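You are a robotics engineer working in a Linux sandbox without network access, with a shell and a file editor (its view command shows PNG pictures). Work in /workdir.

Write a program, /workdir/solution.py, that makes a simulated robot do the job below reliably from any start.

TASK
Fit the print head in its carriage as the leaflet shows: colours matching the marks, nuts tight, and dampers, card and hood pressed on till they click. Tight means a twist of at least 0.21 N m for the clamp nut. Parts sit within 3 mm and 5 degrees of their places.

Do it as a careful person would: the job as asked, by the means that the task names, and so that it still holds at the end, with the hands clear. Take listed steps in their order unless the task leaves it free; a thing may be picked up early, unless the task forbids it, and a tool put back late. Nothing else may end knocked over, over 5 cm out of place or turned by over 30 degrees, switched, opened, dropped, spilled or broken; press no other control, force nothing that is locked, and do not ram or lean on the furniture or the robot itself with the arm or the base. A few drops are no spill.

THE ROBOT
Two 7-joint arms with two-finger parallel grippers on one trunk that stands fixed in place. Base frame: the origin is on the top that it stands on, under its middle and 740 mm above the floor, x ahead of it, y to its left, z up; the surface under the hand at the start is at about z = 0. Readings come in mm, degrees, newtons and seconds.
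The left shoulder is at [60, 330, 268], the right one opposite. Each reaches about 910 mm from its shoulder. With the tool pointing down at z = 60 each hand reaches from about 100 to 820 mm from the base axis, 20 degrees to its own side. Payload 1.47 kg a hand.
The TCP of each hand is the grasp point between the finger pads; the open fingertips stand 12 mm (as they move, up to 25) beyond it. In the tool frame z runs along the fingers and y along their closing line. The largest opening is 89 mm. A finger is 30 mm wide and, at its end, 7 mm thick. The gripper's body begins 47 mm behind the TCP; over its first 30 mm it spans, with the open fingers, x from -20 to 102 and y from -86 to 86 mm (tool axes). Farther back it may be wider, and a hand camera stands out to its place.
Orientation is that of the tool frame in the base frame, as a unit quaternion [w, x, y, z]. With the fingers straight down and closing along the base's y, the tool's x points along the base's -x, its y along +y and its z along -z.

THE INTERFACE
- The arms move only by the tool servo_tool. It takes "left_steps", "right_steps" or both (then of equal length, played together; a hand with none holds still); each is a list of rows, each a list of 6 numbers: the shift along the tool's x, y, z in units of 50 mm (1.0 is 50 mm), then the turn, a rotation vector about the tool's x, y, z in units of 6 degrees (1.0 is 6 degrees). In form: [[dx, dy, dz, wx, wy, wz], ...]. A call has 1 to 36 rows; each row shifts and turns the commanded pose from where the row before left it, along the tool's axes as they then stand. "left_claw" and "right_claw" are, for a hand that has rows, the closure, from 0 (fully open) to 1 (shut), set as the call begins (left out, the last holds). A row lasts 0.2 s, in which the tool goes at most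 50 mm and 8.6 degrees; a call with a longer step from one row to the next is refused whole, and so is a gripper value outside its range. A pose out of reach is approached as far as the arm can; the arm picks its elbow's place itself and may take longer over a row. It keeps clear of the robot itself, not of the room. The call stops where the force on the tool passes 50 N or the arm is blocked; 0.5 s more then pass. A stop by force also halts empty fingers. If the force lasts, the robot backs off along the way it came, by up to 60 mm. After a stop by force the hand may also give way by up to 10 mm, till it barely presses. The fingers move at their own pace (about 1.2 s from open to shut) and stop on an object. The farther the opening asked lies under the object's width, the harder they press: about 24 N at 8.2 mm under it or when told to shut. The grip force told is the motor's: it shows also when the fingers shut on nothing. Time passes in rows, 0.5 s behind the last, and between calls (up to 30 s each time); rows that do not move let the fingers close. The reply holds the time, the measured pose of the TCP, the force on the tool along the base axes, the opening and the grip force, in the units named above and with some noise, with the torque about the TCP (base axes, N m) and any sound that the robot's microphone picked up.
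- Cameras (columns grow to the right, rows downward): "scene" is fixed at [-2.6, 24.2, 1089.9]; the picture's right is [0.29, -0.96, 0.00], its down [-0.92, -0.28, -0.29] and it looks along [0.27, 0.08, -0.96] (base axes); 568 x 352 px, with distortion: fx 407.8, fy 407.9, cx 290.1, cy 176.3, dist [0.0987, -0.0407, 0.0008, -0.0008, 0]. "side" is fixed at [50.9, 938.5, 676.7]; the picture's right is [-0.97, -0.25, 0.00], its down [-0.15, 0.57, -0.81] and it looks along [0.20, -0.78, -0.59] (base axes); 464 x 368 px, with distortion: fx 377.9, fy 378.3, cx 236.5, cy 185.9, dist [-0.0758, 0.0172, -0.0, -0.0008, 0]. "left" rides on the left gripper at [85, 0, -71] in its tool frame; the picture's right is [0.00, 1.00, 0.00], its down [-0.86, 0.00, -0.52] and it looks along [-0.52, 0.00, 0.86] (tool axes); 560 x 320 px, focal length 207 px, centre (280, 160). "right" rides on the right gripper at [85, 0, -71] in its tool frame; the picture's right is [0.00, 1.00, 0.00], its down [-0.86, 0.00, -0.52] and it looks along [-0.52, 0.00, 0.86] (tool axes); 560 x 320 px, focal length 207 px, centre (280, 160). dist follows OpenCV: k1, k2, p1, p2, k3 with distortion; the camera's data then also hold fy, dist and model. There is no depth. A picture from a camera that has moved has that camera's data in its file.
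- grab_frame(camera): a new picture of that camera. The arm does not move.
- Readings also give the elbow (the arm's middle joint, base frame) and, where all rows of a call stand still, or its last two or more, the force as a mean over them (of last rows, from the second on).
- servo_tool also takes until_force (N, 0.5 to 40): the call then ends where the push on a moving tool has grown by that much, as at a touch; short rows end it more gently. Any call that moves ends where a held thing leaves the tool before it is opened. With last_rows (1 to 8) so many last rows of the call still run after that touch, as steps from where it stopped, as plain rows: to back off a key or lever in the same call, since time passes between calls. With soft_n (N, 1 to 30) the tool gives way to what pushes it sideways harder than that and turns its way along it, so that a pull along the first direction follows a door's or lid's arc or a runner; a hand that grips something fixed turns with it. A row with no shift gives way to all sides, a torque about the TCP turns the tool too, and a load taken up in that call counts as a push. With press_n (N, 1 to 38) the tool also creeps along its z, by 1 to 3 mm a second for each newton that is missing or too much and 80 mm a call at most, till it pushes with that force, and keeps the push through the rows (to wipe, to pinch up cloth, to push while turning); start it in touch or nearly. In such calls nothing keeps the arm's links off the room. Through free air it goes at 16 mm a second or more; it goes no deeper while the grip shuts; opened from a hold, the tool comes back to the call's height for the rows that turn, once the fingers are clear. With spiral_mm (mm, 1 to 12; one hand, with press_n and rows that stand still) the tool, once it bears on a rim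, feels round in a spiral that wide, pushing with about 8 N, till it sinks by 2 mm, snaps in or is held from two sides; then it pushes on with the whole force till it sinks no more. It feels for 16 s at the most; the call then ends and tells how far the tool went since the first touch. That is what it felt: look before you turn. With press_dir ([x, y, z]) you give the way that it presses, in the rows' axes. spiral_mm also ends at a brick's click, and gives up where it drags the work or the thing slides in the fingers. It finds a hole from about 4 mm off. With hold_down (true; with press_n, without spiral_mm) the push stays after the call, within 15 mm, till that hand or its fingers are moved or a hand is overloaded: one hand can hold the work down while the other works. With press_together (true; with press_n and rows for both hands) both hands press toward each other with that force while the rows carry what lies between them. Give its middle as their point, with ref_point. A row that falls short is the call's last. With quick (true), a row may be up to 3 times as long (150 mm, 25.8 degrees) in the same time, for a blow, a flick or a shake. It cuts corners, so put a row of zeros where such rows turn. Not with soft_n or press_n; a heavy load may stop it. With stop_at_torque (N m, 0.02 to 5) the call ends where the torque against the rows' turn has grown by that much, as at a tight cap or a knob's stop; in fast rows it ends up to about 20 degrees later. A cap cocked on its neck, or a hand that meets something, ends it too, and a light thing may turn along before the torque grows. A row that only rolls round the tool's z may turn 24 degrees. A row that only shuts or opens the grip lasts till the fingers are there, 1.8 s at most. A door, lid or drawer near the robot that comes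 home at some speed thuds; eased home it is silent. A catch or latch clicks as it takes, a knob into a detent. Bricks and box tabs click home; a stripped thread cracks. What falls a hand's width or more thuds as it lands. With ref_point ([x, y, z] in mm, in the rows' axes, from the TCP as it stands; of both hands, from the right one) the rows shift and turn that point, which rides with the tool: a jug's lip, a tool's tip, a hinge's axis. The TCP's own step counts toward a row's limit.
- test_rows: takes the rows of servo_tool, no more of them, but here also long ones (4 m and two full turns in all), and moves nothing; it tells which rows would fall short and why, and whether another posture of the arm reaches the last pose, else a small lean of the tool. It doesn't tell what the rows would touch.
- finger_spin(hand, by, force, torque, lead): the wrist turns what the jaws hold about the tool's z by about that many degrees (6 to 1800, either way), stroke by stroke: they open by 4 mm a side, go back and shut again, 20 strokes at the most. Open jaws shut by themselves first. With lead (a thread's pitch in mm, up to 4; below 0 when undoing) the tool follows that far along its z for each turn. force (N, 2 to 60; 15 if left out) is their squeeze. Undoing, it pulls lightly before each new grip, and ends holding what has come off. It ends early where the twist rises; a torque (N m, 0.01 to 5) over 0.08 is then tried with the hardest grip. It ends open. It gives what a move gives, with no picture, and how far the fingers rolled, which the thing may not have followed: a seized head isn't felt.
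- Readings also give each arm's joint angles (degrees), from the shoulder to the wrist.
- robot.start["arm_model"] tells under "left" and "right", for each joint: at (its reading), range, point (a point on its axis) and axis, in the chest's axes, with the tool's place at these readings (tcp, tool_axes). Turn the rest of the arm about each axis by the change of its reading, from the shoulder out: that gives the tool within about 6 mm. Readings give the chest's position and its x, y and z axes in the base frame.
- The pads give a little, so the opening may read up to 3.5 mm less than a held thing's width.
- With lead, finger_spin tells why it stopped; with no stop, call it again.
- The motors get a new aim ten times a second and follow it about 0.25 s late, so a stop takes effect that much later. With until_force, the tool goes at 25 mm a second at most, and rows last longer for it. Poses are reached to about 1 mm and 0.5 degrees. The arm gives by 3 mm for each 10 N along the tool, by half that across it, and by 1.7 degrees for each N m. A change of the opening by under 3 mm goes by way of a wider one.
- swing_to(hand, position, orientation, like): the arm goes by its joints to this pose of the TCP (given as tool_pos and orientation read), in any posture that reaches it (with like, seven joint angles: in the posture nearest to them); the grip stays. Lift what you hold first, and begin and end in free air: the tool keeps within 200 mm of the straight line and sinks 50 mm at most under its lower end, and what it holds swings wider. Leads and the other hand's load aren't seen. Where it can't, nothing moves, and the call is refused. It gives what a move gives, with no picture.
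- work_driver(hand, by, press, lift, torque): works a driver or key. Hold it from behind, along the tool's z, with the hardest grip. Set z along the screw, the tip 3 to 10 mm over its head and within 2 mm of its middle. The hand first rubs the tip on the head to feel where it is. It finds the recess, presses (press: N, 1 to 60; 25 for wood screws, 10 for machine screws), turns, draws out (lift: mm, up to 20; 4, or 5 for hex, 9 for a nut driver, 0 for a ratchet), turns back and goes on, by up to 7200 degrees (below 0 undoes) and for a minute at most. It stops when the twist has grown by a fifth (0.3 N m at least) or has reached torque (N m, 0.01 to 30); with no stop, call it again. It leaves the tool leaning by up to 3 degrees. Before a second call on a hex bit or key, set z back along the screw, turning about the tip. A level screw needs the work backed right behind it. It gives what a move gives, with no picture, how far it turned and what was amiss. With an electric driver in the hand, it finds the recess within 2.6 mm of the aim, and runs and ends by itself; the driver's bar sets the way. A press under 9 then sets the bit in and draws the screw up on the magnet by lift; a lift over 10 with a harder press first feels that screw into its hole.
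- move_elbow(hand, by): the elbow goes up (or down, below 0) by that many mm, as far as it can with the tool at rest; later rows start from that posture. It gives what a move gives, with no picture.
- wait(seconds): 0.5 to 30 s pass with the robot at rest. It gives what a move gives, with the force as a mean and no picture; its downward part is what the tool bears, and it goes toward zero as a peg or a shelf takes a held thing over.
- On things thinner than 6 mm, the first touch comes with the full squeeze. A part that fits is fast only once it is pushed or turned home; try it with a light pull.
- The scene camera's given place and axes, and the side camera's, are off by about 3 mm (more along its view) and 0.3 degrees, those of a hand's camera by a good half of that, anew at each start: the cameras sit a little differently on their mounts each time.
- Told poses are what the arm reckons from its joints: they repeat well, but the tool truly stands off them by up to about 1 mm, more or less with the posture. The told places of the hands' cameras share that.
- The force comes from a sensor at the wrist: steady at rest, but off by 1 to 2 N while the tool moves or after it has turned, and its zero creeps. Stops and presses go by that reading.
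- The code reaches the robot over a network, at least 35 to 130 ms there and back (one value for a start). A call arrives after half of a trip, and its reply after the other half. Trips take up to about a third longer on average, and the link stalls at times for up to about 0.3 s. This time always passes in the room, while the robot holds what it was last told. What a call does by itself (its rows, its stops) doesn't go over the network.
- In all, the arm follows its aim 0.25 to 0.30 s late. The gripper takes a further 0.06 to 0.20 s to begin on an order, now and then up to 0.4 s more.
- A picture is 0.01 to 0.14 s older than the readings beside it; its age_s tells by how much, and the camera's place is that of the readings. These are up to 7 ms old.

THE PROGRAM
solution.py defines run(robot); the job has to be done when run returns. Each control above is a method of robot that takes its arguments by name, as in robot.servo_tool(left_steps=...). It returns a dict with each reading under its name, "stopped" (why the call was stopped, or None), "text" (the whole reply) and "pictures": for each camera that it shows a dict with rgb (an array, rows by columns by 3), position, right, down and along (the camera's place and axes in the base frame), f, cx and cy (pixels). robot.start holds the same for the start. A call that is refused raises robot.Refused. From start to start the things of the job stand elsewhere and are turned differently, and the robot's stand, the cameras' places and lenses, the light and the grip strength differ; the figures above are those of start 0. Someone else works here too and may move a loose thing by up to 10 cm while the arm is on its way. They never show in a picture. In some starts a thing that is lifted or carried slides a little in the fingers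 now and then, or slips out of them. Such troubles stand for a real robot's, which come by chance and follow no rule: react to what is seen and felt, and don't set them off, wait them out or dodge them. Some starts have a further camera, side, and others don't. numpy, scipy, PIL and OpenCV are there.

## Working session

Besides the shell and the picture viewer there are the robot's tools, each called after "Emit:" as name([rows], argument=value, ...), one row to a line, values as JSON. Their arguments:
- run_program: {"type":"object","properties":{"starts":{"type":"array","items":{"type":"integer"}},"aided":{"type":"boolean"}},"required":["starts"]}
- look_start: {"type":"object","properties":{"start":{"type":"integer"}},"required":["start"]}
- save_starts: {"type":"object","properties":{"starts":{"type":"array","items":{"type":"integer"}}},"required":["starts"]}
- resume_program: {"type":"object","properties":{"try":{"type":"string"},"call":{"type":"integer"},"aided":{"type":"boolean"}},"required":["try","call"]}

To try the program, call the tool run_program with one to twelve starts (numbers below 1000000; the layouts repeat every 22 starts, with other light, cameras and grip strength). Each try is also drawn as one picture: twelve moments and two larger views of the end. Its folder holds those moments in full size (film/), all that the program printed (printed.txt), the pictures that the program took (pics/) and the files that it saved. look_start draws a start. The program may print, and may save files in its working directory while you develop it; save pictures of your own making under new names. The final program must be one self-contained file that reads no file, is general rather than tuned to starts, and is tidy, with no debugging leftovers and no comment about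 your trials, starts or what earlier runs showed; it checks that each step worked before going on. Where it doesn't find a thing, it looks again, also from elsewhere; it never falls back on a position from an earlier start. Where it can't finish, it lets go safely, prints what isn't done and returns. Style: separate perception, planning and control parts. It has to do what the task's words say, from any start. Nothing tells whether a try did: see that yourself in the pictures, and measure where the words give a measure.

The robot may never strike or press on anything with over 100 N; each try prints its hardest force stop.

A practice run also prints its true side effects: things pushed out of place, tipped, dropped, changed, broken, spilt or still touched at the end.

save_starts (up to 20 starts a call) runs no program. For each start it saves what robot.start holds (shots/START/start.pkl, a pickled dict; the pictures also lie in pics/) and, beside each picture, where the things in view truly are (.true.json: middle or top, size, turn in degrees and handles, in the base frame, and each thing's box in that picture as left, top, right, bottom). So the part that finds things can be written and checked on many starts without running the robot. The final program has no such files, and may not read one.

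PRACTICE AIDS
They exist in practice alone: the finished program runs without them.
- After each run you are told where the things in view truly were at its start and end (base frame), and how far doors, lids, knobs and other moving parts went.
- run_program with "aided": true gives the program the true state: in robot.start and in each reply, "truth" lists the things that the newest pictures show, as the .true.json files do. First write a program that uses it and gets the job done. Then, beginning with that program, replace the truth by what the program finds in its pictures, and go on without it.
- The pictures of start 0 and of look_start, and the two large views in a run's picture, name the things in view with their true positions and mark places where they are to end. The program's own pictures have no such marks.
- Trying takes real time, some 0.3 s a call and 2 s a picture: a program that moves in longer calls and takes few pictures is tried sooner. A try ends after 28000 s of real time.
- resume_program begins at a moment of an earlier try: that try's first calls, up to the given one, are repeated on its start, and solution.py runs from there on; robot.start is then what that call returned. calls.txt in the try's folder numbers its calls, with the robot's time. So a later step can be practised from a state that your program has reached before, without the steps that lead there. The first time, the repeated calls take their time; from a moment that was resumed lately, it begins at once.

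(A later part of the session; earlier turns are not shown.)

```bash
cd /workdir; cat src/00_head.py src/10_shape.py src/12_things.py src/14_robot.py
```

```text
"""Fits a print head in its carriage: head, clamp frame, nuts, dampers, driver card, hood.

Things are found by fitting simple painted shapes to the pictures. For each part in turn, an arm, a grasp and a free
way are planned; the part is lowered onto its seat by touch, and screwed tight or pressed till it clicks. A part that
has been moved, has slipped or lies badly is looked for again and, if need be, stood up in the open first.

The file has five parts: geometry, shapes of the things and of the robot, perception, planning and control;
the job itself comes last. Lengths are in mm, angles in degrees, forces in N, poses are 4 x 4 matrices.
"""
import contextlib
import functools
import heapq
import itertools
import math
from collections import Counter, namedtuple

import cv2
import numpy as np
from scipy.ndimage import distance_transform_edt
from scipy.spatial.transform import Rotation

# ======================================================================================
# Geometry
# ======================================================================================

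X, Y, Z = np.eye(3)


def unit(v):
    return v / np.linalg.norm(v, axis=-1, keepdims=True)


def norm(v):
    return float(np.linalg.norm(v))


def shift(x=0.0, y=0.0, z=0.0):
    pose = np.eye(4)
    pose[:3, 3] = x, y, z
    return pose


def turn(rotation_vector):
    pose = np.eye(4)
    pose[:3, :3] = cv2.Rodrigues(np.radians(np.asarray(rotation_vector, float)))[0]
    return pose


def flat_pose(x, y, yaw=0.0, z=0.0):
    return shift(x, y, z) @ turn(Z * yaw)


def inverse(pose):
    result = np.eye(4)
    result[:3, :3] = pose[:3, :3].T
    result[:3, 3] = -pose[:3, :3].T @ pose[:3, 3]
    return result


def apply(pose, points):
    return np.asarray(points, float) @ pose[:3, :3].T + pose[:3, 3]


def place_of(pose):
    return pose[:3, 3]


def turn_of(pose):
    return Rotation.from_matrix(pose[:3, :3]).as_rotvec(degrees=True)


def heading_of(way):
    return math.degrees(math.atan2(way[1], way[0]))


def angle_between(a, b):
    return math.degrees(math.atan2(norm(np.cross(a, b)), float(np.dot(a, b))))


def turn_onto(a, b):
    """The shortest turn that takes direction a to direction b."""
    axis = np.cross(a, b)
    if norm(axis) < 1e-9:
        axis = np.cross(a, X if abs(a[0]) < 0.9 else Y)
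    return turn(unit(axis) * angle_between(a, b))


def about(point, rotation):
    return shift(*point) @ rotation @ shift(*-np.asarray(point, float))


def wrap(angle, period=360.0):
    return (angle + period / 2) % period - period / 2


def box_corners(low, high):
    return np.array(list(itertools.product(*zip(low, high))), float)


def nudge(values):
    """The pose for a shift and a rotation vector."""
    return shift(*values[:3]) @ turn(values[3:6])


def flat_poses(places, yaws):
    poses = np.tile(np.eye(4), (len(places), 1, 1))
    poses[:, :3, :3] = Rotation.from_rotvec(np.outer(yaws, Z), degrees=True).as_matrix()
    poses[:, :2, 3] = places[:, :2]
    return poses

# ======================================================================================
# Shapes
# ======================================================================================

Solid = namedtuple("Solid", "low high paint axis")  # A block, or with an axis the rod that fills it.
Body = namedtuple("Body", "shape pose")


def block(size_x, size_y, bottom, top, paint, x=0.0, y=0.0, axis=None):
    return Solid((x - size_x / 2, y - size_y / 2, bottom), (x + size_x / 2, y + size_y / 2, top), paint, axis)


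def rod(diameter, bottom, top, paint, x=0.0, y=0.0):
    return block(diameter, diameter, bottom, top, paint, x, y, axis=2)


def ring(outer, inner, bottom, top, paint):
    wall_x, wall_y = (outer[0] - inner[0]) / 2, (outer[1] - inner[1]) / 2
    return [solid for side in (-1, 1) for solid in (
        block(outer[0], wall_y, bottom, top, paint, y=side * (outer[1] - wall_y) / 2),
        block(wall_x, outer[1], bottom, top, paint, x=side * (outer[0] - wall_x) / 2))]


# Colours of upward faces in a picture that is scaled so that the bench has its own colour.
PAINTS = {
    "bench": (190, 175, 148), "dark": (62, 62, 64), "black": (50, 49, 48), "steel": (185, 183, 178),
    "cream": (212, 205, 185), "grey": (140, 142, 145), "red": (178, 48, 35), "orange": (218, 115, 52),
    "cyan": (55, 150, 205), "magenta": (205, 70, 135), "yellow": (222, 190, 55), "white": (218, 215, 208),
    "green": (62, 135, 78), "brass": (175, 135, 45), "glass": (155, 150, 143), "slate": (108, 122, 135),
    "label": (208, 203, 192), "paper": (200, 196, 186), "print": (95, 85, 80), "any": (128, 128, 128),
}
# Darkest and brightest shade, sheen, and warmth of the shade, for the paints that have little colour.
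LIGHTING = {
    "bench": (0.5, 1.08, 0, 0.2), "dark": (0.4, 1.1, 45, 1), "black": (0.4, 1, 70, 1), "steel": (0.55, 1.4, 10, 1),
    "cream": (0.8, 1.25, 10, 1), "grey": (0.55, 1.15, 20, 1.3), "white": (0.65, 1.2, 10, 1.1),
    "glass": (0.7, 1.2, 15, 1), "label": (0.6, 1.2, 10, 1.6), "paper": (0.75, 1.25, 10, 1),
    "slate": (0.6, 1.2, 25, 0.6),
}
PAINT = {name: index for index, name in enumerate(PAINTS)}
GLOSSY = [PAINT["steel"], PAINT["brass"]]
DARK = [PAINT["black"], PAINT["dark"], PAINT["grey"]]
PALE = [PAINT["white"], PAINT["glass"]]
PALETTE = np.array(list(PAINTS.values()), np.float32)


class Shape:
    """A rigid thing made of painted blocks and rods that are square to its own axes."""

    def __init__(self, solids):
        self.solids = solids
        self.lows = np.array([s.low for s in solids], float)
        self.highs = np.array([s.high for s in solids], float)
        self.centres, self.halves = (self.lows + self.highs) / 2, (self.highs - self.lows) / 2
        self.radial = np.array([np.zeros(3) if s.axis is None else 1 - np.eye(3)[s.axis] for s in solids])
        self.paints = np.array([PAINT[s.paint] for s in solids])
        self.low, self.high = self.lows.min(0), self.highs.max(0)
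        self.middle = (self.low + self.high) / 2
        self.corners = box_corners(self.low, self.high)
        self.hulls = [self._hull(s) for s in solids]
        self.points = np.vstack(self.hulls)
        self._edges = {}

    @staticmethod
    def _circle(solid, count):
        """Unit vectors round a rod's axis, with that axis and the rod's radius."""
        a, b, axis = np.roll(np.eye(3), 2 - solid.axis, axis=0)
        angles = (np.arange(count)[:, None] + 0.5) * 2 * np.pi / count
        return a * np.cos(angles) + b * np.sin(angles), axis, a @ np.subtract(solid.high, solid.low) / 2

    @staticmethod
    def _ends(solid):
        ends = np.tile(np.add(solid.low, solid.high) / 2, (2, 1))
        ends[:, solid.axis] = solid.low[solid.axis], solid.high[solid.axis]
        return ends

    def _hull(self, solid):
        if solid.axis is None:
            return box_corners(solid.low, solid.high)
        spokes, _, radius = self._circle(solid, 16)
        return np.vstack([end + radius * spokes for end in self._ends(solid)])

    @staticmethod
    def _line(a, b, spacing):
        count = max(1, round(norm(b - a) / spacing))
        return a + np.outer((np.arange(count) + 0.5) / count, b - a), np.tile(unit(b - a), (count, 1))

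    def _fixed_edges(self, spacing):
        pieces = []
        for solid in self.solids:
            if solid.axis is None:
                corners = box_corners(solid.low, solid.high)
                pieces += [self._line(corners[i], corners[i | bit], spacing) for i in range(8) for bit in (1, 2, 4)
                           if not i & bit and norm(corners[i] - corners[i | bit]) > spacing]
            else:
                count = max(6, round(2 * np.pi * self._circle(solid, 1)[2] / spacing))
                spokes, axis, radius = self._circle(solid, count)
                pieces += [(end + radius * spokes, np.cross(axis, spokes)) for end in self._ends(solid)]
        return np.vstack([p for p, _ in pieces]), np.vstack([t for _, t in pieces])

    def edges(self, eye, spacing):
        """Points on all edges and outlines as seen from the eye, with the edges' directions."""
        if spacing not in self._edges:
            self._edges[spacing] = self._fixed_edges(spacing)
        pieces = [self._edges[spacing]]
        for solid in self.solids:
            if solid.axis is not None and solid.high[solid.axis] - solid.low[solid.axis] > spacing:
                (a, b), (_, axis, radius) = self._ends(solid), self._circle(solid, 1)
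                aside = np.cross(axis, eye - a)
                if norm(aside) > radius:
                    share = radius / norm(aside)
                    for sign in (-1, 1):
                        spoke = share * np.cross(unit(aside), axis) + sign * math.sqrt(1 - share ** 2) * unit(aside)
                        pieces.append(self._line(a + radius * spoke, b + radius * spoke, spacing))
        return np.vstack([p for p, _ in pieces]), np.vstack([t for _, t in pieces])

    def skin(self):
        """Spots all over the surface: their places, normals, areas and paints."""
        spacing, spots = norm(self.high - self.low) ** 0.75 / 5.5, []
        for solid, low, high, paint in zip(self.solids, self.lows, self.highs, self.paints):
            counts = np.maximum(np.round((high - low) / spacing), 1)
            cell, middle = (high - low) / counts, (low + high) / 2
            ticks = [low[k] + cell[k] * (np.arange(counts[k]) + 0.5) for k in range(3)]
            for k, side in itertools.product(range(3) if solid.axis is None else [solid.axis], (-1, 1)):
                for place in itertools.product(*ticks[:k], [high[k] if side > 0 else low[k]], *ticks[k + 1:]):
                    if solid.axis is None or norm(np.delete((place - middle) / (high - low), k)) < 0.5:
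                        spots.append((place, side * np.eye(3)[k], cell.prod() / cell[k], paint))
            if solid.axis is not None:
                spokes, axis, radius = self._circle(solid, max(4, round(3 * counts[solid.axis - 1])))
                area = 2 * np.pi * radius / len(spokes) * cell[solid.axis]
                spots += [(middle + radius * spoke + (tick - middle[solid.axis]) * axis, spoke, area, paint)
                          for spoke in spokes for tick in ticks[solid.axis]]
        places, normals, areas, paints = (np.array(column) for column in zip(*spots))
        bare = ~self.contains(places + 0.05 * normals) & (areas > 0.08 * spacing ** 2)
        return places[bare].astype(np.float32), normals[bare].astype(np.float32), areas[bare], paints[bare]

    def contains(self, points):
        offsets = (points[:, None] - self.centres) / self.halves
        return ((np.abs(offsets).max(2) < 1) & (np.linalg.norm(offsets * self.radial, axis=2) < 1)).any(1)

    def cast(self, eye, rays):
        """For each unit ray: the distance to the first opaque face, its paint and normal, and that to glass."""
        count = len(rays)
        depth, glass = np.full(count, np.inf), np.full(count, np.inf)
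        paint, normal = np.zeros(count, int), np.zeros((count, 3))
        slopes = 1 / np.where(np.abs(rays) < 1e-9, 1e-9, rays)
        a, b = (self.low - eye) * slopes, (self.high - eye) * slopes
        near = np.flatnonzero(np.maximum(a, b).min(1) >= np.maximum(np.minimum(a, b).max(1), 0))
        rays, slopes = rays[near], slopes[near].T
        for solid, low, high, colour in zip(self.solids, self.lows, self.highs, self.paints) if len(near) else ():
            a, b = (low - eye)[:, None] * slopes, (high - eye)[:, None] * slopes
            entries, leave = np.minimum(a, b), np.maximum(a, b).min(0)
            enter = entries.max(0)
            hit = np.flatnonzero((leave > enter) & (enter > 0))
            if not len(hit):
                continue
            enter, ray = enter[hit], rays[hit]
            face = -np.eye(3)[entries[:, hit].argmax(0)] * np.sign(ray)
            if solid.axis is not None:
                radial = 1 - np.eye(3)[solid.axis]
                offset, flat, radius = (eye - (low + high) / 2) * radial, ray * radial, (high - low) @ radial / 4
                square, half = np.maximum((flat * flat).sum(1), 1e-12), flat @ offset
                inside = half ** 2 - square * (offset @ offset - radius ** 2)
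                root = np.sqrt(np.maximum(inside, 0))
                first, second = (-half - root) / square, (root - half) / square
                face = np.where((first > enter)[:, None], (offset + flat * first[:, None]) / radius, face)
                enter = np.maximum(first, enter)
                enter[(inside <= 0) | (enter >= np.minimum(second, leave[hit]))] = np.inf
            index = near[hit]
            if colour == PAINT["glass"]:
                glass[index] = np.minimum(glass[index], enter)
            else:
                closer = enter < depth[index]
                depth[index[closer]], paint[index[closer]], normal[index[closer]] = enter[closer], colour, face[closer]
        return depth, paint, normal, glass


INKS = ("black", "cyan", "magenta", "yellow", "white")
INK_X = {ink: 22.0 * (index - 2) for index, ink in enumerate(INKS)}
STUD_X = 85.0


def damper_shape(ink):
    return Shape([block(13.5, 29.5, 0, 35, ink), rod(7.5, 35, 39.7, "brass"), block(13.9, 17, 14, 31, "label", axis=0)])


# Every thing has its origin under its middle, on the surface that it stands on.
SHAPES = {
    "carriage": Shape([
        block(248, 128, 0, 3.5, "steel", y=15), block(208, 115, 3.5, 16, "dark", y=15.7),
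        *ring((143.5, 55.3), (135.6, 47.8), 16, 25, "dark"),
        *[solid for side in (-1, 1) for solid in (
            rod(22, 16, 40, "dark", x=side * STUD_X), rod(6, 40, 55, "steel", x=side * STUD_X),
            rod(3.6, 16, 23, "brass", x=side * 14, y=58))],
        block(54.4, 18.4, 16, 16.1, "cream", y=58),
        *[block(16, 10, 16, 16.1, ink, x=INK_X[ink], y=-35) for ink in INKS[1:]]]),
    "head": Shape([
        block(132, 44, 0, 24, "grey"),
        *[block(13.5, 28, 24, 24.1, ink, x=INK_X[ink]) for ink in INKS],
        *[rod(4.4, 24, 33, "steel", x=INK_X[ink]) for ink in INKS],
        *[block(3, 28, 24, 28, "grey", x=x) for x in (-33, -11, 11, 33)]]),
    "frame": Shape([
        *ring((132, 56), (108, 36), 0, 7.5, "red"), *ring((113.5, 41.5), (108, 36), 7.5, 12.7, "red"),
        *[block(33, 28, 0, 7.5, "red", x=side * 82.5) for side in (-1, 1)],
        *[rod(7, -0.1, 7.6, "dark", x=side * STUD_X) for side in (-1, 1)]]),
    "nut": Shape([rod(27, 8.5, 19.3, "orange"), rod(17, 0, 8.5, "brass")]),
    **{ink: damper_shape(ink) for ink in INKS},
    "card": Shape([
        block(49.4, 13.5, 0, 10.5, "green"), block(49.4, 2.4, 10.5, 29.7, "green"),
        block(49.4, 11.5, 29.7, 45.5, "green"), *[block(9, 4, 17, 26.5, "black", x=x) for x in (-15, 0, 15)]]),
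    "hood": Shape([*ring((121.5, 49.5), (115.2, 43.2), 0, 7.8, "black"), block(121.3, 49.3, 7.8, 37.7, "glass")]),
    "peg board": Shape([block(220, 56, 0, 8, "slate"), *[rod(3.6, 8, 16, "slate", x=42 * k) for k in range(-2, 3)]]),
    "leaflet": Shape([
        *[block(10, 240, -1, 0, "paper", x=x, y=120) for x in (-204, -67, 67, 204)],
        *[block(420, 9, -1, 0, "paper", y=y) for y in (5, 292)],
        *[block(60, 22, -1, 0, "print", x=x, y=y) for x in (-134, 0, 134) for y in (38, 120, 210)]]),
}
LEAFLET_LEAN = 62.0
LEAFLET_STAND = Shape([block(430, 305, -120, 2, "any", y=149)])
WALL = Shape([block(4000, 400, 0, 1500, "any", y=200)])

# The ways in which a thing may lie, as turns from upright.
UPRIGHT, UPSIDE_DOWN = [(0, 0, 0)], [(180, 0, 0)]
ON_SIDE, ON_OTHER_SIDE, ON_END, ON_OTHER_END = [(90, 0, 0)], [(-90, 0, 0)], [(0, 90, 0)], [(0, -90, 0)]

# What to look for: the paints that give a thing away, about how wide it shows, and how it may lie.
Kind = namedtuple("Kind", "paints width lies")
KINDS = {
    "carriage": Kind(["dark"], 150, UPRIGHT),
    "peg board": Kind(["slate"], 130, UPRIGHT),
    "frame": Kind(["red"], 130, UPRIGHT + UPSIDE_DOWN),
    "head": Kind(["grey", "cyan", "magenta", "yellow"], 80, UPRIGHT + ON_SIDE + ON_OTHER_SIDE),
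    "hood": Kind(["glass", "black"], 80, UPRIGHT + ON_SIDE + UPSIDE_DOWN),
    "card": Kind(["green"], 40, UPRIGHT + ON_SIDE + ON_END + UPSIDE_DOWN),
    "nut": Kind(["orange"], 28, UPRIGHT + UPSIDE_DOWN + ON_SIDE + [(37.5, 0, 0)]),
    **{ink: Kind([ink], 28, UPRIGHT + ON_SIDE + ON_END) for ink in (*INKS[1:4], "black", "white")},
}

# Where each part goes in the carriage, in the leaflet's order; how far above that it first meets its rim or pin;
# and how far above that it may still stand when it has gone in but is not yet pressed or turned home.
Seat = namedtuple("Seat", "pose entry catch")
SEATS = {
    "head": Seat(shift(z=16), 9, 2), "frame": Seat(shift(z=40), 15, 2),
    "nut 1": Seat(shift(-STUD_X, 0, 48), 7, 9), "nut 2": Seat(shift(STUD_X, 0, 48), 7, 9),
    **{ink: Seat(shift(INK_X[ink], 0, 40), 9, 5.5) for ink in INKS},
    "card": Seat(shift(0, 58, 16), 7, 4.5), "hood": Seat(shift(z=48), 5, 3.5),
}


def kind_of(name):
    return name.rstrip(" 12")


def symmetries_of(name):
    """The turns that leave a part as it is."""
    return [turn(Z * yaw) for yaw in range(0, 360, {"head": 360, "nut": 30}.get(kind_of(name), 180))]


def resting(shape, lie):
    """The pose of a shape that lies on the bench in this way, with its middle over the origin."""
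    pose = turn(lie)
    return shift(*-apply(pose, shape.middle)[:2], -apply(pose, shape.points)[:, 2].min()) @ pose


def middle_of(body):
    return apply(body.pose, body.shape.middle)


def lowest_of(body):
    return apply(body.pose, body.shape.points)[:, 2].min()


def tilt_of(pose):
    return angle_between(pose[:3, 2], Z)


# The arms, from the shoulder out: the way to each joint from the one before, and its axis.
JOINTS = (((0, 0, 0), Z), ((0, 0, 0), Y), ((0, 0, 293), Z), ((52.5, 0, 0), Y),
          ((-77.5, 0, 342.5), Z), ((0, 0, 0), Y), ((-76, 0, 246.8), Z))
# Shoulder and elbow angles that hold the hand high, from well out to close in.
FOLDS = ((-10, 108), (-35, 132), (-52, 143), (-68, 152))
WIDEST = 88.9
CAMERA_PLACE, CAMERA_AIM = np.array([85.0, 0, -71]), unit(np.array([-0.52, 0, 0.86]))


def casing(*spans):
    """A shape from solids that are given by their limits along x, y and z, and their axis if they are round."""
    return Shape([Solid(span[0:6:2], span[1:6:2], "any", span[6]) for span in spans])


ARM_FOOT = casing((-64, 64, -64, 64, -268, -235, 2), (-59, 59, -59, 59, -235, -100, 2),
                  (-100, -40, -30, 30, -260, -205, None))
ARM_LINKS = (
    casing((-47, 47, -47, 47, -110, 0, 2), (-50, 50, -62, 52, -50, 50, 1)),
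    casing((-49, 49, -118, -60, -49, 49, 1), (-46, 46, -116, -60, 0, 115, None), (-44, 44, -85, 44, 75, 185, None)),
    casing((-44, 44, -44, 44, -110, -40, 2), (-30, 95, -44, 62, -70, 42, None)),
    casing((-85, 44, 52, 108, -44, 100, None), (-119, -30, -42, 90, 55, 175, None)),
    casing((-42, 42, -42, 42, -175, -100, 2), (-36, 36, 0, 85, -130, -60, None), (-38, 38, 40, 92, -70, 38, None)),
    casing((-40, 40, -44, 44, -40, 40, 1), (-116, -10, -41, 41, -40, 62, None)))
# The camera pole between the arms: its foot and its mast.
POLE = (
    Body(Shape([rod(104, 0, 80, "any"), block(196, 60, 72, 118, "any", x=-16)]), np.eye(4)),
    Body(Shape([rod(40, 0, 220, "any"), rod(48, 220, 700, "any"), block(130, 130, 680, 830, "any", x=25)]),
         shift(z=100) @ turn(Y * -14.6)))


def fingertip(opening):
    """How far the fingertips stand beyond the TCP."""
    return np.sqrt(55 ** 2 - ((opening - 17.9) / 2) ** 2) - 30


@functools.lru_cache(maxsize=None)
def fingers_shape(opening):
    tip = fingertip(opening)
    return Shape([block(width, thickness, tip - top, tip - bottom, "any", y=side * (opening + thickness) / 2)
                  for width, thickness, bottom, top in ((30, 7, 0, 12), (31, 13, 12, 38), (31, 28, 38, 57))
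                  for side in (-1, 1)])


@functools.lru_cache(maxsize=None)
def palm_shape(opening):
    tip = fingertip(opening)
    return Shape([
        block(30, min(opening + 100, 174), tip - 95, tip - 57, "any"), block(56, 106, -85, -45, "any"),
        block(76, 106, -186, -85, "any"), block(26, 50, -122, -81, "any", x=-47),
        block(36, 28, -102, -65, "any", x=93), block(44, 10, -130, -88, "any", x=58)])


def hand_bodies(tool, opening):
    return [Body(fingers_shape(round(opening)), tool), Body(palm_shape(round(opening)), tool)]


class Linkage:
    """The kinematics of one arm."""

    def __init__(self, model, chest):
        self.shoulder = np.add(model["point"][0], chest)
        self.foot = Body(ARM_FOOT, shift(*self.shoulder))
        self.signs = np.array([round(model["axis"][0][2]) if axis is Z else 1 for _, axis in JOINTS])
        self.limits = np.array(model["range"], float).T
        self.limits[0, 5] = 5  # The wrist stays bent one way: stretched out, it loses an axis.

    def frames(self, posture):
        """The frames of the six links and that of the tool."""
        frames = [shift(*self.shoulder)]
        for (way, axis), angle in zip(JOINTS, self.signs * posture + [0, 0, 0, 0, 0, 0, 180]):
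            step = turn(axis * angle)
            step[:3, 3] = way
            frames.append(frames[-1] @ step)
        return frames[1:]

    def tool(self, posture):
        return self.frames(posture)[-1]

    def heading(self, posture):
        return min(max(heading_of(place_of(self.frames(posture)[4]) - self.shoulder), -170), 170)

    def drawn_up(self, heading, fold, roll):
        return np.array([self.signs[0] * heading, fold[0], 0, fold[1], 0, 180 - sum(fold), roll], float)

    def bodies(self, posture, opening):
        """Foot, six links, fingers and palm. The right arm is the mirror image of the left."""
        frames, mirror = self.frames(posture), np.diag([1.0, -self.signs[0], 1, 1])
        links = [Body(link, frame @ mirror) for link, frame in zip(ARM_LINKS, frames)]
        return [self.foot, *links, *hand_bodies(frames[-1], opening)]

    def postures(self, tool):
        """The postures that give this tool pose, the easiest first, and how awkward each is."""
        def turns(axis, angles):
            return Rotation.from_rotvec(np.outer(angles, axis)).as_matrix()

        upper, fore = np.add(JOINTS[2][0], JOINTS[3][0]), np.array(JOINTS[4][0])
        roll = np.tile(np.radians(np.arange(-172, 173, 4.0)), 2)
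        branch = np.repeat([1, -1], len(roll) // 2)
        axes = tool[:3, :3] @ turns(Z, np.pi - roll)
        wrist = place_of(tool) - self.shoulder - axes @ JOINTS[6][0]
        stretch = ((wrist ** 2).sum(1) - upper @ upper - fore @ fore) / (2 * norm(upper) * norm(fore))
        elbow = np.arccos(np.clip(stretch, -1, 1)) + math.radians(angle_between(upper, fore))
        seen_by_forearm = turns(Y, -elbow) @ upper + fore
        x, y, z = np.einsum("nij,ni->jn", axes, wrist)
        share = seen_by_forearm[:, 2] / np.hypot(x, z)
        bend = np.arctan2(-x, z) + branch * np.arccos(np.clip(share, -1, 1))
        side = np.sign(seen_by_forearm[:, 0])
        twist = np.arctan2(-y * side, (x * np.cos(bend) + z * np.sin(bend)) * side)
        arm = axes @ turns(Y, -bend) @ turns(Z, -twist) @ turns(Y, -elbow)
        lean = np.where(arm[:, 2, 0] > 0, -1, 1)
        angles = np.column_stack([
            np.arctan2(lean * arm[:, 1, 2], lean * arm[:, 0, 2]), lean * np.arccos(np.clip(arm[:, 2, 2], -1, 1)),
            np.arctan2(lean * arm[:, 2, 1], -lean * arm[:, 2, 0]), elbow, twist, bend, roll])
        postures = wrap(np.degrees(angles) - [0, 0, 0, 90, 0, 0, 0]) + [0, 0, 0, 90, 0, 0, 0]
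        postures *= self.signs
        room = np.minimum(postures - self.limits[0], self.limits[1] - postures).min(1)
        awkward = (np.abs(postures[:, 2]) / 60 + 3 * np.abs(arm[:, 2, 1]) + np.abs(postures[:, 4]) / 60
                   + np.maximum(20 - room, 0) / 8 + np.maximum(stretch - 0.85, 0) * 20)
        order = np.flatnonzero((np.abs(stretch) < 0.985) & (np.abs(share) < 1) & (room > 3) & (arm[:, 2, 2] > -0.1))
        order = order[np.argsort(awkward[order])]
        return postures[order], awkward[order]
```

```bash
cd /workdir; cat src/20_view.py src/22_search.py
```

```text
# ======================================================================================
# Perception
# ======================================================================================

Sight = namedtuple("Sight", "depth colour paint normal owner glassy")


def bench_colour(rgb):
    """The colour of the bench: of the wide pale areas in a picture, it is the warmest."""
    pixels = rgb.reshape(-1, 3)
    pixels = pixels[(pixels[:, 1] >= 0.45 * np.percentile(pixels[:, 1], 90))]
    tints = np.log((pixels[:, ::2] + 1) / (pixels[:, 1:2] + 1))
    reds, blues = np.arange(-0.1, 0.3, 0.01), np.arange(-0.45, 0.1, 0.01)
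    counts = cv2.GaussianBlur(np.histogram2d(*tints.T, bins=(reds, blues))[0], None, 1.2)
    peaks = (counts == cv2.dilate(counts, np.ones((3, 3)))) & (counts > 0.05 * counts.max())
    red, blue = np.unravel_index((peaks * counts * np.exp((reds[1:, None] - blues[1:]) / 0.07)).argmax(), counts.shape)
    distances = np.linalg.norm(tints - [reds[red] + 0.005, blues[blue] + 0.005], axis=1)
    chosen = distances < distances.min() + 0.03
    red, blue = np.median(tints[chosen], axis=0)
    return np.float32(np.percentile(pixels[chosen, 1], 65) * np.exp([red, 0, blue]))


def even_out(rgb):
    """Scales a picture so that the bench has its own colour everywhere, whatever the light."""
    small = cv2.resize(rgb, None, fx=0.25, fy=0.25, interpolation=cv2.INTER_AREA).astype(np.float32)
    overall = bench_colour(small)
    logs, light = np.log((small + 1) / (overall + 1)), np.zeros_like(small)
    for tint_spread, level_spread, width in ((0.04, 0.3, 14), (0.025, 0.12, 9), (0.02, 0.07, 7)):
        rest = logs - light
        level = rest.mean(2, keepdims=True)
        weight = np.exp(-0.5 * (((rest - level) / tint_spread) ** 2).sum(2) - 0.5 * (level[..., 0] / level_spread) ** 2)
        total = cv2.GaussianBlur(weight, None, width)[..., None] + 0.02
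        light += cv2.GaussianBlur(rest * weight[..., None], None, width) / total
    return rgb * cv2.resize(PALETTE[0] / overall * np.exp(-light), rgb.shape[1::-1])


def looks_of(name):
    """The colours that a paint takes in light and shade, and with a sheen on it."""
    darkest, brightest, sheen, warmth = LIGHTING.get(name, (0.4, 1.2, 60, 1.4))
    shade, sheen, warmth, tint = (axis.reshape(-1, 1) for axis in np.meshgrid(
        np.linspace(darkest, brightest, 60), np.linspace(-sheen / 3, sheen, 12),
        np.linspace(0, warmth, 4), (0, 0.5, 1)))
    lit = PALETTE[PAINT[name]] * shade * np.minimum(shade, 1) ** (warmth * [-0.11, 0, 0.19])
    colours = np.maximum(lit + sheen * (PALETTE[0] / PALETTE[0].mean()) ** tint, 0)
    return colours * 255 / np.maximum(colours.max(1, keepdims=True), 255)


@functools.lru_cache(maxsize=None)
def match_table():
    """How well each colour, in steps of 3, matches each paint, from 0 to 1."""
    colours = np.indices((86, 86, 86)).reshape(3, -1).T * 3 + 1
    level = colours.mean(1)
    table = np.ones((len(PAINTS), len(colours)), np.float16)
    for name in PAINTS.keys() - {"any", "print"}:
        unlike = np.ones((86, 86, 86), bool)
        unlike[tuple((looks_of(name).T / 3).astype(int))] = False
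        spread = 2.5 + 0.016 * level + 0.06 * max(np.ptp(PAINTS[name]) - 40, 0)
        table[PAINT[name]] = np.exp(-0.5 * (3 * distance_transform_edt(unlike).ravel() / spread) ** 2)
    table[PAINT["bench"]] *= np.interp(level / PALETTE[0].mean(), (0.5, 0.7, 0.9), (0.1, 0.5, 1))
    table[PAINT["print"]] = np.interp(level, (120, 160), (1, 0))
    return table


class View:
    """A picture with its camera; `robot` holds the robot's own bodies as they stood then."""

    def __init__(self, picture, camera=None, mount=np.eye(4), robot=()):
        self.told = np.eye(4)
        axes = np.column_stack([picture["right"], picture["down"], picture["along"]])
        self.told[:3, :3] = Rotation.from_matrix(axes).as_matrix()
        self.told[:3, 3] = picture["position"]
        self.camera, self.pose = camera, self.told @ mount
        self.focal = np.array([picture["f"], picture.get("fy", picture["f"])])
        self.centre = np.array([picture["cx"], picture["cy"]]) - 0.5
        rgb = np.ascontiguousarray(picture["rgb"])
        self.valid = np.ones(rgb.shape[:2], bool)
        if picture.get("dist") is not None:
            lens = np.array([[self.focal[0], 0, self.centre[0]], [0, self.focal[1], self.centre[1]], [0, 0, 1]])
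            distortion = np.asarray(picture["dist"], float)
            rgb = cv2.undistort(rgb, lens, distortion)
            self.valid = cv2.undistort(self.valid.astype(np.float32), lens, distortion) > 0.99
        self.rgb = even_out(rgb)
        self.size = np.array(rgb.shape[1::-1])
        self.robot = [body for body in robot if self.window(body) is not None]

    def codes(self):
        """Each pixel's column in the match table."""
        steps = self.rgb * (85.0 / np.maximum(self.rgb.max(2, keepdims=True), 255))
        return steps.astype(np.int32) @ np.int32([86 * 86, 86, 1])

    def window(self, body, margin=0):
        """Left, top, right and bottom of the part of the picture where a body may show, or None."""
        corners = apply(body.pose, body.shape.corners)
        if (apply(inverse(self.pose), corners)[:, 2] < 1).all():
            return None
        pixels = self.project(corners)
        low = np.maximum(pixels.min(0) - margin, 0).astype(int)
        high = np.minimum(pixels.max(0) + margin + 2, self.size).astype(int)
        return (*low, *high) if (high > low).all() else None

    def near(self, body, others):
        """Those of the other bodies, and of the robot's, that may touch this one in the picture."""
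        left, top, right, bottom = self.window(body, 3)
        windows = [(other, self.window(other)) for other in [*others, *self.robot]]
        return [other for other, w in windows if w and w[0] < right and w[2] > left and w[1] < bottom and w[3] > top]

    @property
    def eye(self):
        return place_of(self.pose)

    def project(self, points):
        local = apply(inverse(self.pose), points)
        return local[..., :2] / np.maximum(local[..., 2:], 1.0) * self.focal + self.centre

    def rays(self, pixels):
        flat = (np.asarray(pixels, float) - self.centre) / self.focal
        return unit(np.concatenate([flat, np.ones_like(flat[..., :1])], axis=-1)) @ self.pose[:3, :3].T

    def shows(self, pixels, margin=0.0):
        return ((pixels >= margin) & (pixels <= self.size - 1 - margin)).all(-1)

    def sample(self, pixels, image=None):
        """Values at an array of pixel positions with two leading dimensions."""
        return cv2.remap(self.rgb if image is None else image, pixels.astype(np.float32), None,
                         cv2.INTER_LINEAR, borderMode=cv2.BORDER_REPLICATE)

    def expect(self, bodies, pixels):
        """What these pixels would show with these bodies on the bench; owner -1 is the bench."""
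        rays = self.rays(pixels)
        count = len(rays)
        depth, glass = np.full(count, 5000.0), np.full(count, np.inf)
        paint, normal = np.zeros(count, int), np.tile(Z, (count, 1))
        owner, glass_owner = np.full(count, -1), np.full(count, -1)
        for index, (shape, pose) in enumerate(bodies):
            distance, colour, face, pane = shape.cast(apply(inverse(pose), self.eye), rays @ pose[:3, :3])
            closer = distance < depth
            depth[closer], paint[closer], owner[closer] = distance[closer], colour[closer], index
            normal[closer] = face[closer] @ pose[:3, :3].T
            glass_owner[pane < glass] = index
            glass = np.minimum(glass, pane)
        upward = np.clip(normal[:, 2:], -0.5, 1)
        colour = PALETTE[paint] * (np.array([0.7, 0.67, 0.62]) * (1 - upward) + upward)
        glassy = glass < depth
        colour[glassy] = 0.45 * colour[glassy] + 0.55 * PALETTE[PAINT["glass"]]
        owner[glassy] = glass_owner[glassy]
        return Sight(depth, colour, paint, normal, owner, glassy)


class Outline:
    """The edges of one body that a view should show, and where the picture has them."""

    def __init__(self, view, body, others):
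        self.view = view
        shape, pose = body
        eye = apply(inverse(pose), view.eye)
        pixel = norm(eye - shape.middle) / view.focal[0]
        points, tangents = shape.edges(eye, 2.0 ** round(math.log2(max(3 * pixel, norm(shape.high - shape.low) / 70))))
        self.points, self.tangents = points, tangents
        pixels, normals = self.project(pose)
        seen = view.shows(pixels, 3) & (apply(inverse(view.pose) @ pose, points)[:, 2] > 10)
        bodies = [body, *others]
        seen[seen] = view.expect(bodies, pixels[seen]).depth > np.linalg.norm(points[seen] - eye, axis=1) - 0.6
        pixels, normals = pixels[seen], normals[seen]
        before, after = view.expect(bodies, pixels - 0.6 * normals), view.expect(bodies, pixels + 0.6 * normals)
        step = after.colour - before.colour
        self.contrast = np.linalg.norm(step, axis=1)
        keep = (self.contrast > 14) & ((before.owner == 0) | (after.owner == 0))
        keep &= (before.paint != PAINT["any"]) & (after.paint != PAINT["any"])
        self.crease = ((before.paint == after.paint) & (before.glassy == after.glassy))[keep]
        self.glossy = (np.isin(before.paint, GLOSSY) | np.isin(after.paint, GLOSSY))[keep]
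        self.points, self.tangents = points[seen][keep], tangents[seen][keep]
        self.step, self.contrast = unit(step[keep]), self.contrast[keep]
        self.sides = np.stack([before.colour[keep], after.colour[keep]], axis=1)
        self.found, self.normals, self.weights = None, None, None

    def project(self, pose):
        pixels = self.view.project(apply(pose, self.points))
        along = self.view.project(apply(pose, self.points + 0.1 * self.tangents)) - pixels
        return pixels, unit(along[:, ::-1] * [1, -1] + 1e-12)

    def search(self, pose, reach):
        """Finds each edge within `reach` pixels of where this pose puts it."""
        pixels, self.normals = self.project(pose)
        offsets = np.arange(-reach - 1.5, reach + 1.6, 0.5)
        line = pixels[:, None] + offsets[:, None] * self.normals[:, None]
        along = self.normals[:, None, ::-1] * [1, -1]
        profile = sum(self.view.sample(line + k * along) for k in (-1, 0, 1)) / 3
        change = profile[:, 4:] + profile[:, 3:-1] - profile[:, 1:-3] - profile[:, :-4]
        right_way = np.einsum("nkc,nc->nk", change, self.step) / 1.5
        wrong_way = np.sqrt(np.maximum((change ** 2).sum(2) / 1.5 ** 2 - right_way ** 2, 0))
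        offsets, middle = offsets[3:-3], right_way[:, 1:-1]
        peak = (middle >= right_way[:, :-2]) & (middle > right_way[:, 2:])
        strength = np.clip((middle - 0.5 * wrong_way[:, 1:-1] - 3) / (0.4 * self.contrast[:, None] + 4), 0, 1.3) * peak
        strength /= np.maximum(1, middle / (2 * self.contrast[:, None] + 20)) ** 2
        best = (strength * np.exp(-0.5 * (offsets / reach) ** 2)).argmax(1)
        rows = np.arange(len(best))
        a, b, c = (right_way[rows, best + k] for k in range(3))
        fraction = np.clip(0.5 * (a - c) / np.minimum(a - 2 * b + c, -1e-6), -0.5, 0.5)
        self.found = pixels + (offsets[best] + 0.5 * fraction)[:, None] * self.normals
        self.weights = np.minimum(strength[rows, best], 1) * self.worth()

    def worth(self):
        return np.minimum(self.contrast / 60, 1) * np.where(self.crease | self.glossy, 0.4, 1)

    def errors(self, pose, camera=None):
        local = apply(inverse(self.view.pose if camera is None else camera) @ pose, self.points)
        pixels = local[:, :2] / np.maximum(local[:, 2:], 1.0) * self.view.focal + self.view.centre
        return ((pixels - self.found) * self.normals).sum(1)


def robust_solve(errors, weights, values, spreads, scale):
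    """Gauss-Newton with outliers weighted down; `spreads` is how far each value may be from zero."""
    for _ in range(3):
        error = errors(values)
        slopes = np.column_stack([(errors(values + 0.01 * step) - error) / 0.01 for step in np.eye(len(values))])
        weight = weights / (1 + (error / scale) ** 2) ** 2
        prior = 1 / np.asarray(spreads, float) ** 2
        values = values - np.linalg.solve(slopes.T @ (slopes * weight[:, None]) + np.diag(prior),
                                          slopes.T @ (weight * error) + prior * values)
    return values


def refine(views, body, others, spreads, reaches=(5, 3, 2), axes=np.eye(4)):
    """Fits a body's edges to the views. It may shift and turn along these axes by about the spreads.

    Gives the body and the share of its edges that the views bear out.
    """
    pivot = axes.copy()
    pivot[:3, 3] = apply(body.pose, body.shape.middle)
    values, support = np.zeros(6), 0.0

    def posed(values):
        return pivot @ nudge(values) @ inverse(pivot) @ body.pose

    def errors(values):
        pose = posed(values)
        return np.concatenate([outline.errors(pose) for outline in outlines])

    for reach in reaches:
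        outlines = outlines_of(views, Body(body.shape, posed(values)), others, reach)
        if not outlines:
            return body, 0.0
        weights = np.concatenate([outline.weights for outline in outlines])
        values = robust_solve(errors, weights, values, np.maximum(spreads, 1e-3), max(0.7, reach / 2.5))
        support = weights @ np.exp(-0.5 * errors(values) ** 2) / (sum(o.worth().sum() for o in outlines) + 2)
    return Body(body.shape, posed(values)), support


def outlines_of(views, body, others, reach):
    outlines = [Outline(view, body, view.near(body, others)) for view in views if view.window(body)]
    outlines = [outline for outline in outlines if len(outline.points) > 3]
    for outline in outlines:
        outline.search(body.pose, reach)
    return outlines


def calibrate(views, body, body_spreads, mount_spreads):
    """How one camera truly sits on its mount, from its views of a body, and that body's pose."""
    values = np.zeros(12)

    def errors(values):
        pose, mount = body.pose @ nudge(values), nudge(values[6:])
        return np.concatenate([outline.errors(pose, outline.view.told @ mount) for outline in outlines])

    for reach in (8, 6, 4, 3, 2, 2):
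        outlines = outlines_of(views, Body(body.shape, body.pose @ nudge(values)), (), reach)
        if not outlines:
            break
        weights = np.concatenate([outline.weights for outline in outlines])
        values = robust_solve(errors, weights, values, np.maximum([*body_spreads, *mount_spreads], 1e-3),
                              max(0.7, reach / 2.5))
        for view in views:
            view.pose = view.told @ nudge(values[6:])
    return nudge(values[6:]), Body(body.shape, body.pose @ nudge(values))


class Evidence:
    """What is left to explain in a view, or in a window of it, besides the bench and the known bodies."""

    def __init__(self, view, bodies, window=None):
        self.view, self.limits = view, window or (0, 0, *view.size)
        left, top, right, bottom = self.limits
        self.depth = np.zeros(view.valid.shape, np.float32)
        self.depth[top + 1:bottom - 1, left + 1:right - 1] = 5000
        self.depth *= view.valid
        self.bench = match_table()[0][view.codes].astype(np.float32)
        self.explained, self.dark = self.bench.copy(), np.zeros(view.valid.shape, bool)
        for body in [*view.robot, *bodies]:
            self.add(body)

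    def draw(self, body):
        """The rows and columns that a body may cover, and its distances and paints there."""
        window = self.view.window(body, 2) or (0, 0, 0, 0)
        left, top = np.maximum(window[:2], self.limits[:2])
        right, bottom = np.maximum(np.minimum(window[2:], self.limits[2:]), (left, top))
        pixels = np.stack(np.meshgrid(np.arange(left, right), np.arange(top, bottom)), axis=-1)
        rays = self.view.rays(pixels.reshape(-1, 2)) @ body.pose[:3, :3]
        depth, paint, _, glass = body.shape.cast(apply(inverse(body.pose), self.view.eye), rays)
        paint[glass < depth] = PAINT["glass"]
        size = pixels.shape[:2]
        return np.s_[top:bottom, left:right], np.minimum(depth, glass).reshape(size), paint.reshape(size)

    def add(self, body):
        area, depth, paints = self.draw(body)
        closer = depth < self.depth[area]
        self.depth[area][closer], self.dark[area][closer] = depth[closer], np.isin(paints[closer], DARK)
        for paint in np.unique(paints[closer]):
            near = cv2.dilate((closer & (paints == paint)).astype(np.uint8), np.ones((5, 5), np.uint8))
            self.explained[area] = np.maximum(self.explained[area], near * match_table()[paint][self.view.codes[area]])

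    def rate(self, shape, poses):
        """For many poses of a shape: how much more of the view it would explain, and how much of it would show."""
        places, normals, areas, paints = shape.skin
        local = (inverse(self.view.pose) @ poses).astype(np.float32)
        x, y, z = np.moveaxis(local[:, :3, :3] @ places.T + local[:, :3, 3:], 1, 0)
        eyes = -np.einsum("nij,ni->nj", local[:, :3, :3], local[:, :3, 3])
        square = x * x + y * y + z * z
        columns, rows = (np.clip(side / np.maximum(z, 1) * np.float32(focal) + np.float32(centre + 0.5), 0, size - 1)
                         .astype(int) for side, focal, centre, size in
                         zip((x, y), self.view.focal, self.view.centre, self.view.size))
        pixels = rows * self.view.size[0] + columns
        weight = np.maximum(eyes @ normals.T - (places * normals).sum(1), 0) / square * areas.astype(np.float32)
        weight *= square < (self.depth.take(pixels) + 4) ** 2
        gain = match_table()[paints, self.view.codes.take(pixels)] - self.explained.take(pixels)
        return np.array([(weight * gain).sum(1), weight.sum(1)])

    def rate_exactly(self, body):
        """As `rate`, for one pose and pixel by pixel. Black on dark and pale on the bench count for a little."""
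        area, depth, paints = self.draw(body)
        shown = depth < self.depth[area] + 4
        explained = self.explained[area] * np.where(self.dark[area] & np.isin(paints, DARK), 0.65, 1)
        explained -= 0.2 * self.bench[area] * np.isin(paints, PALE)
        gain = match_table()[paints[shown], self.view.codes[area][shown]] - explained[shown]
        weight = depth[shown] / self.view.focal.prod()
        return np.array([weight @ gain, weight.sum()])

    def from_above(self, places, paints):
        """For a grid of places: unexplained paint of these kinds, bench, and how well each place is seen."""
        unexplained = np.maximum(match_table()[paints].max(0)[self.view.codes] - self.explained, 0)
        layers = self.view.sample(self.view.project(places), np.dstack([unexplained, self.bench, self.depth]))
        distance = np.linalg.norm(places - self.view.eye, axis=-1)
        weight = (distance < layers[..., 2] + 25) * 300 / distance
        return np.array([layers[..., 0] * weight, layers[..., 1] * weight, weight])


def likely_places(evidence, places, paints, width, count):
    """The places of a grid where a patch of these paints, about this wide, lies alone on the bench."""
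    paint, bench, weight = sum((each.from_above(places, paints) for each in evidence), np.zeros((3, *places.shape[:2])))
    cell = norm(places[0, 1] - places[0, 0])

    def mean(layer, spread):
        return cv2.GaussianBlur(layer, None, spread / cell) / (cv2.GaussianBlur(weight, None, spread / cell) + 0.1)

    merit = (mean(paint, width / 3) - mean(paint, width)) * np.minimum(mean(bench, width / 2 + 25), 0.45) ** 2
    found = []
    while len(found) < count and merit.max() > 0.002:
        found.append(places[np.unravel_index(merit.argmax(), merit.shape)])
        merit[np.linalg.norm(places - found[-1], axis=-1) < width] = 0
    return found


def shaken(poses, centre, spreads, random):
    """The poses, each shifted and turned at random about the shape's centre, along the base axes."""
    noise = random.normal(size=(len(poses), 6)) * spreads
    result = poses.copy()
    result[:, :3, :3] = Rotation.from_rotvec(noise[:, 3:], degrees=True).as_matrix() @ poses[:, :3, :3]
    result[:, :3, 3] += noise[:, :3] + (poses - result)[:, :3, :3] @ centre
    return result


def best_pose(evidence, shape, poses, spreads, rounds=5):
    """Improves the best of these poses by ever smaller random changes, and gives the very best."""
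    random = np.random.default_rng(0)
    for done in range(rounds + 1):
        gains = sum(each.rate(shape, poses) for each in evidence)[0]
        best = poses[np.argsort(-gains)[:max(16 >> done, 3)]]
        copies = np.repeat(best, 200 // len(best), axis=0)
        poses = np.concatenate([best, shaken(copies, shape.middle, np.multiply(spreads, 0.7 ** done), random)])
    return poses[0]


def scattered(rest, place, radius, count, yaws=(-180, 180)):
    """Random poses of a thing that rests on the bench in this way, near this place."""
    random = np.random.default_rng(0)
    places = np.asarray(place)[:2] + random.normal(size=(count, 2)) * np.divide(radius, 2)
    return flat_poses(places, random.uniform(*yaws, count)) @ rest


def likeness(evidence, body):
    """From -1, where the views show bare bench, to 1, where they show just this body; 0 if it is hidden."""
    gain, weight = sum((each.rate_exactly(body) for each in evidence), np.zeros(2))
    return gain / (weight + 0.3)


# A body as found: how well its colours and its edges agree with the pictures; and grades for the merit of that.
Finding = namedtuple("Finding", "body likeness support")
CERTAIN, SURE, LIKELY = 0.62, 0.5, 0.3


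def merit_of(finding):
    return np.clip(finding.likeness, 0, 0.6) ** (1 / 3) * finding.support ** (2 / 3)


def grid_of(pose, xs, ys, height, cell=5.0):
    return apply(pose, np.stack(np.meshgrid(np.arange(*xs, cell), np.arange(*ys, cell), [height]), axis=-1)[:, :, 0])


def find_at(evidence, kind, place, others):
    """The pose of a thing of this kind, flat on the bench near this place, that explains the most."""
    shape, width = SHAPES[kind], KINDS[kind].width
    views, results = [each.view for each in evidence], []
    for lie in KINDS[kind].lies:
        rest = shift(z=max(place[2] - shape.middle[2], 0)) @ resting(shape, lie)
        pose = best_pose(evidence, shape, scattered(rest, place, width / 3.5, int(7 * width)),
                         (width / 20 + 1, width / 20 + 1, 0, 0, 0, 600 / width), rounds=4)
        for half_turn in (0, 180) if kind in ("carriage", "head") or tilt_of(pose) % 180 > 1 else (0,):
            body = Body(shape, about(middle_of(Body(shape, pose)), turn(Z * half_turn)) @ pose)
            results.append((sum(each.rate_exactly(body) for each in evidence)[0] * (0.93 if any(lie) else 1), body))
    results.sort(key=lambda result: -result[0])
    findings = []
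    for _, body in results[:2 if kind in ("carriage", "head") else 1]:
        body, support = refine(views, body, others, (3, 3, 0, 0, 0, 5), (3, 2))
        findings.append(Finding(body, likeness(evidence, body), support))
    return max(findings, key=merit_of)


def find_anywhere(evidence, kind, places, others, not_at=()):
    """The best finding of a thing of this kind over a grid of places, or None."""
    paints = [PAINT[paint] for paint in KINDS[kind].paints]
    findings = []
    for place in likely_places(evidence, places, paints, KINDS[kind].width, 5 + len(not_at)):
        if any(norm(place - wrong) < 25 for wrong in not_at):
            continue
        probe = Body(SHAPES[kind], shift(*place - SHAPES[kind].middle))
        shown = sorted(evidence, key=lambda each: -each.rate(probe.shape, probe.pose[None])[1, 0])
        findings.append(find_at(shown[:4], kind, place, others))
        if merit_of(findings[-1]) > SURE:
            break
    return max(findings, key=merit_of, default=None)


def find_leaflet(evidence, carriage):
    """The leaflet stands behind the carriage and faces it."""
    shape = SHAPES["leaflet"]
    guesses = carriage @ scattered(turn(X * LEAFLET_LEAN), (0, 220), (300, 100), 5000, (-20, 20))
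    return Body(LEAFLET_STAND, best_pose(evidence, shape, guesses, (14, 14, 0, 0, 0, 4), rounds=7))


def find_bench(evidence, carriage):
    """How far the bench reaches along the carriage's x and y: to where its colour ends all along a line."""
    span, cell = (-1000, 1000), 10
    _, bench, weight = sum(each.from_above(grid_of(carriage, span, span, 0, cell), [0]) for each in evidence)
    share, seen, ticks, limits = bench / (weight + 1e-6), weight > 0, np.arange(*span, cell), []
    for axis, side in itertools.product((1, 0), (-1, 1)):
        lines, known = (np.moveaxis(layer, axis, 0)[::side, np.abs(ticks) < 400] for layer in (share, seen))
        known = known[:-3] & known[3:]
        drop = ((lines[:-3] - lines[3:]) * known).sum(1) / (known.sum(1) + 10) * (side * ticks[::side][:-3] > 280)
        limits.append(ticks[::side][drop.argmax()] if drop.max() > 0.2 else side * 800)
    return limits[:2], limits[2:]
```

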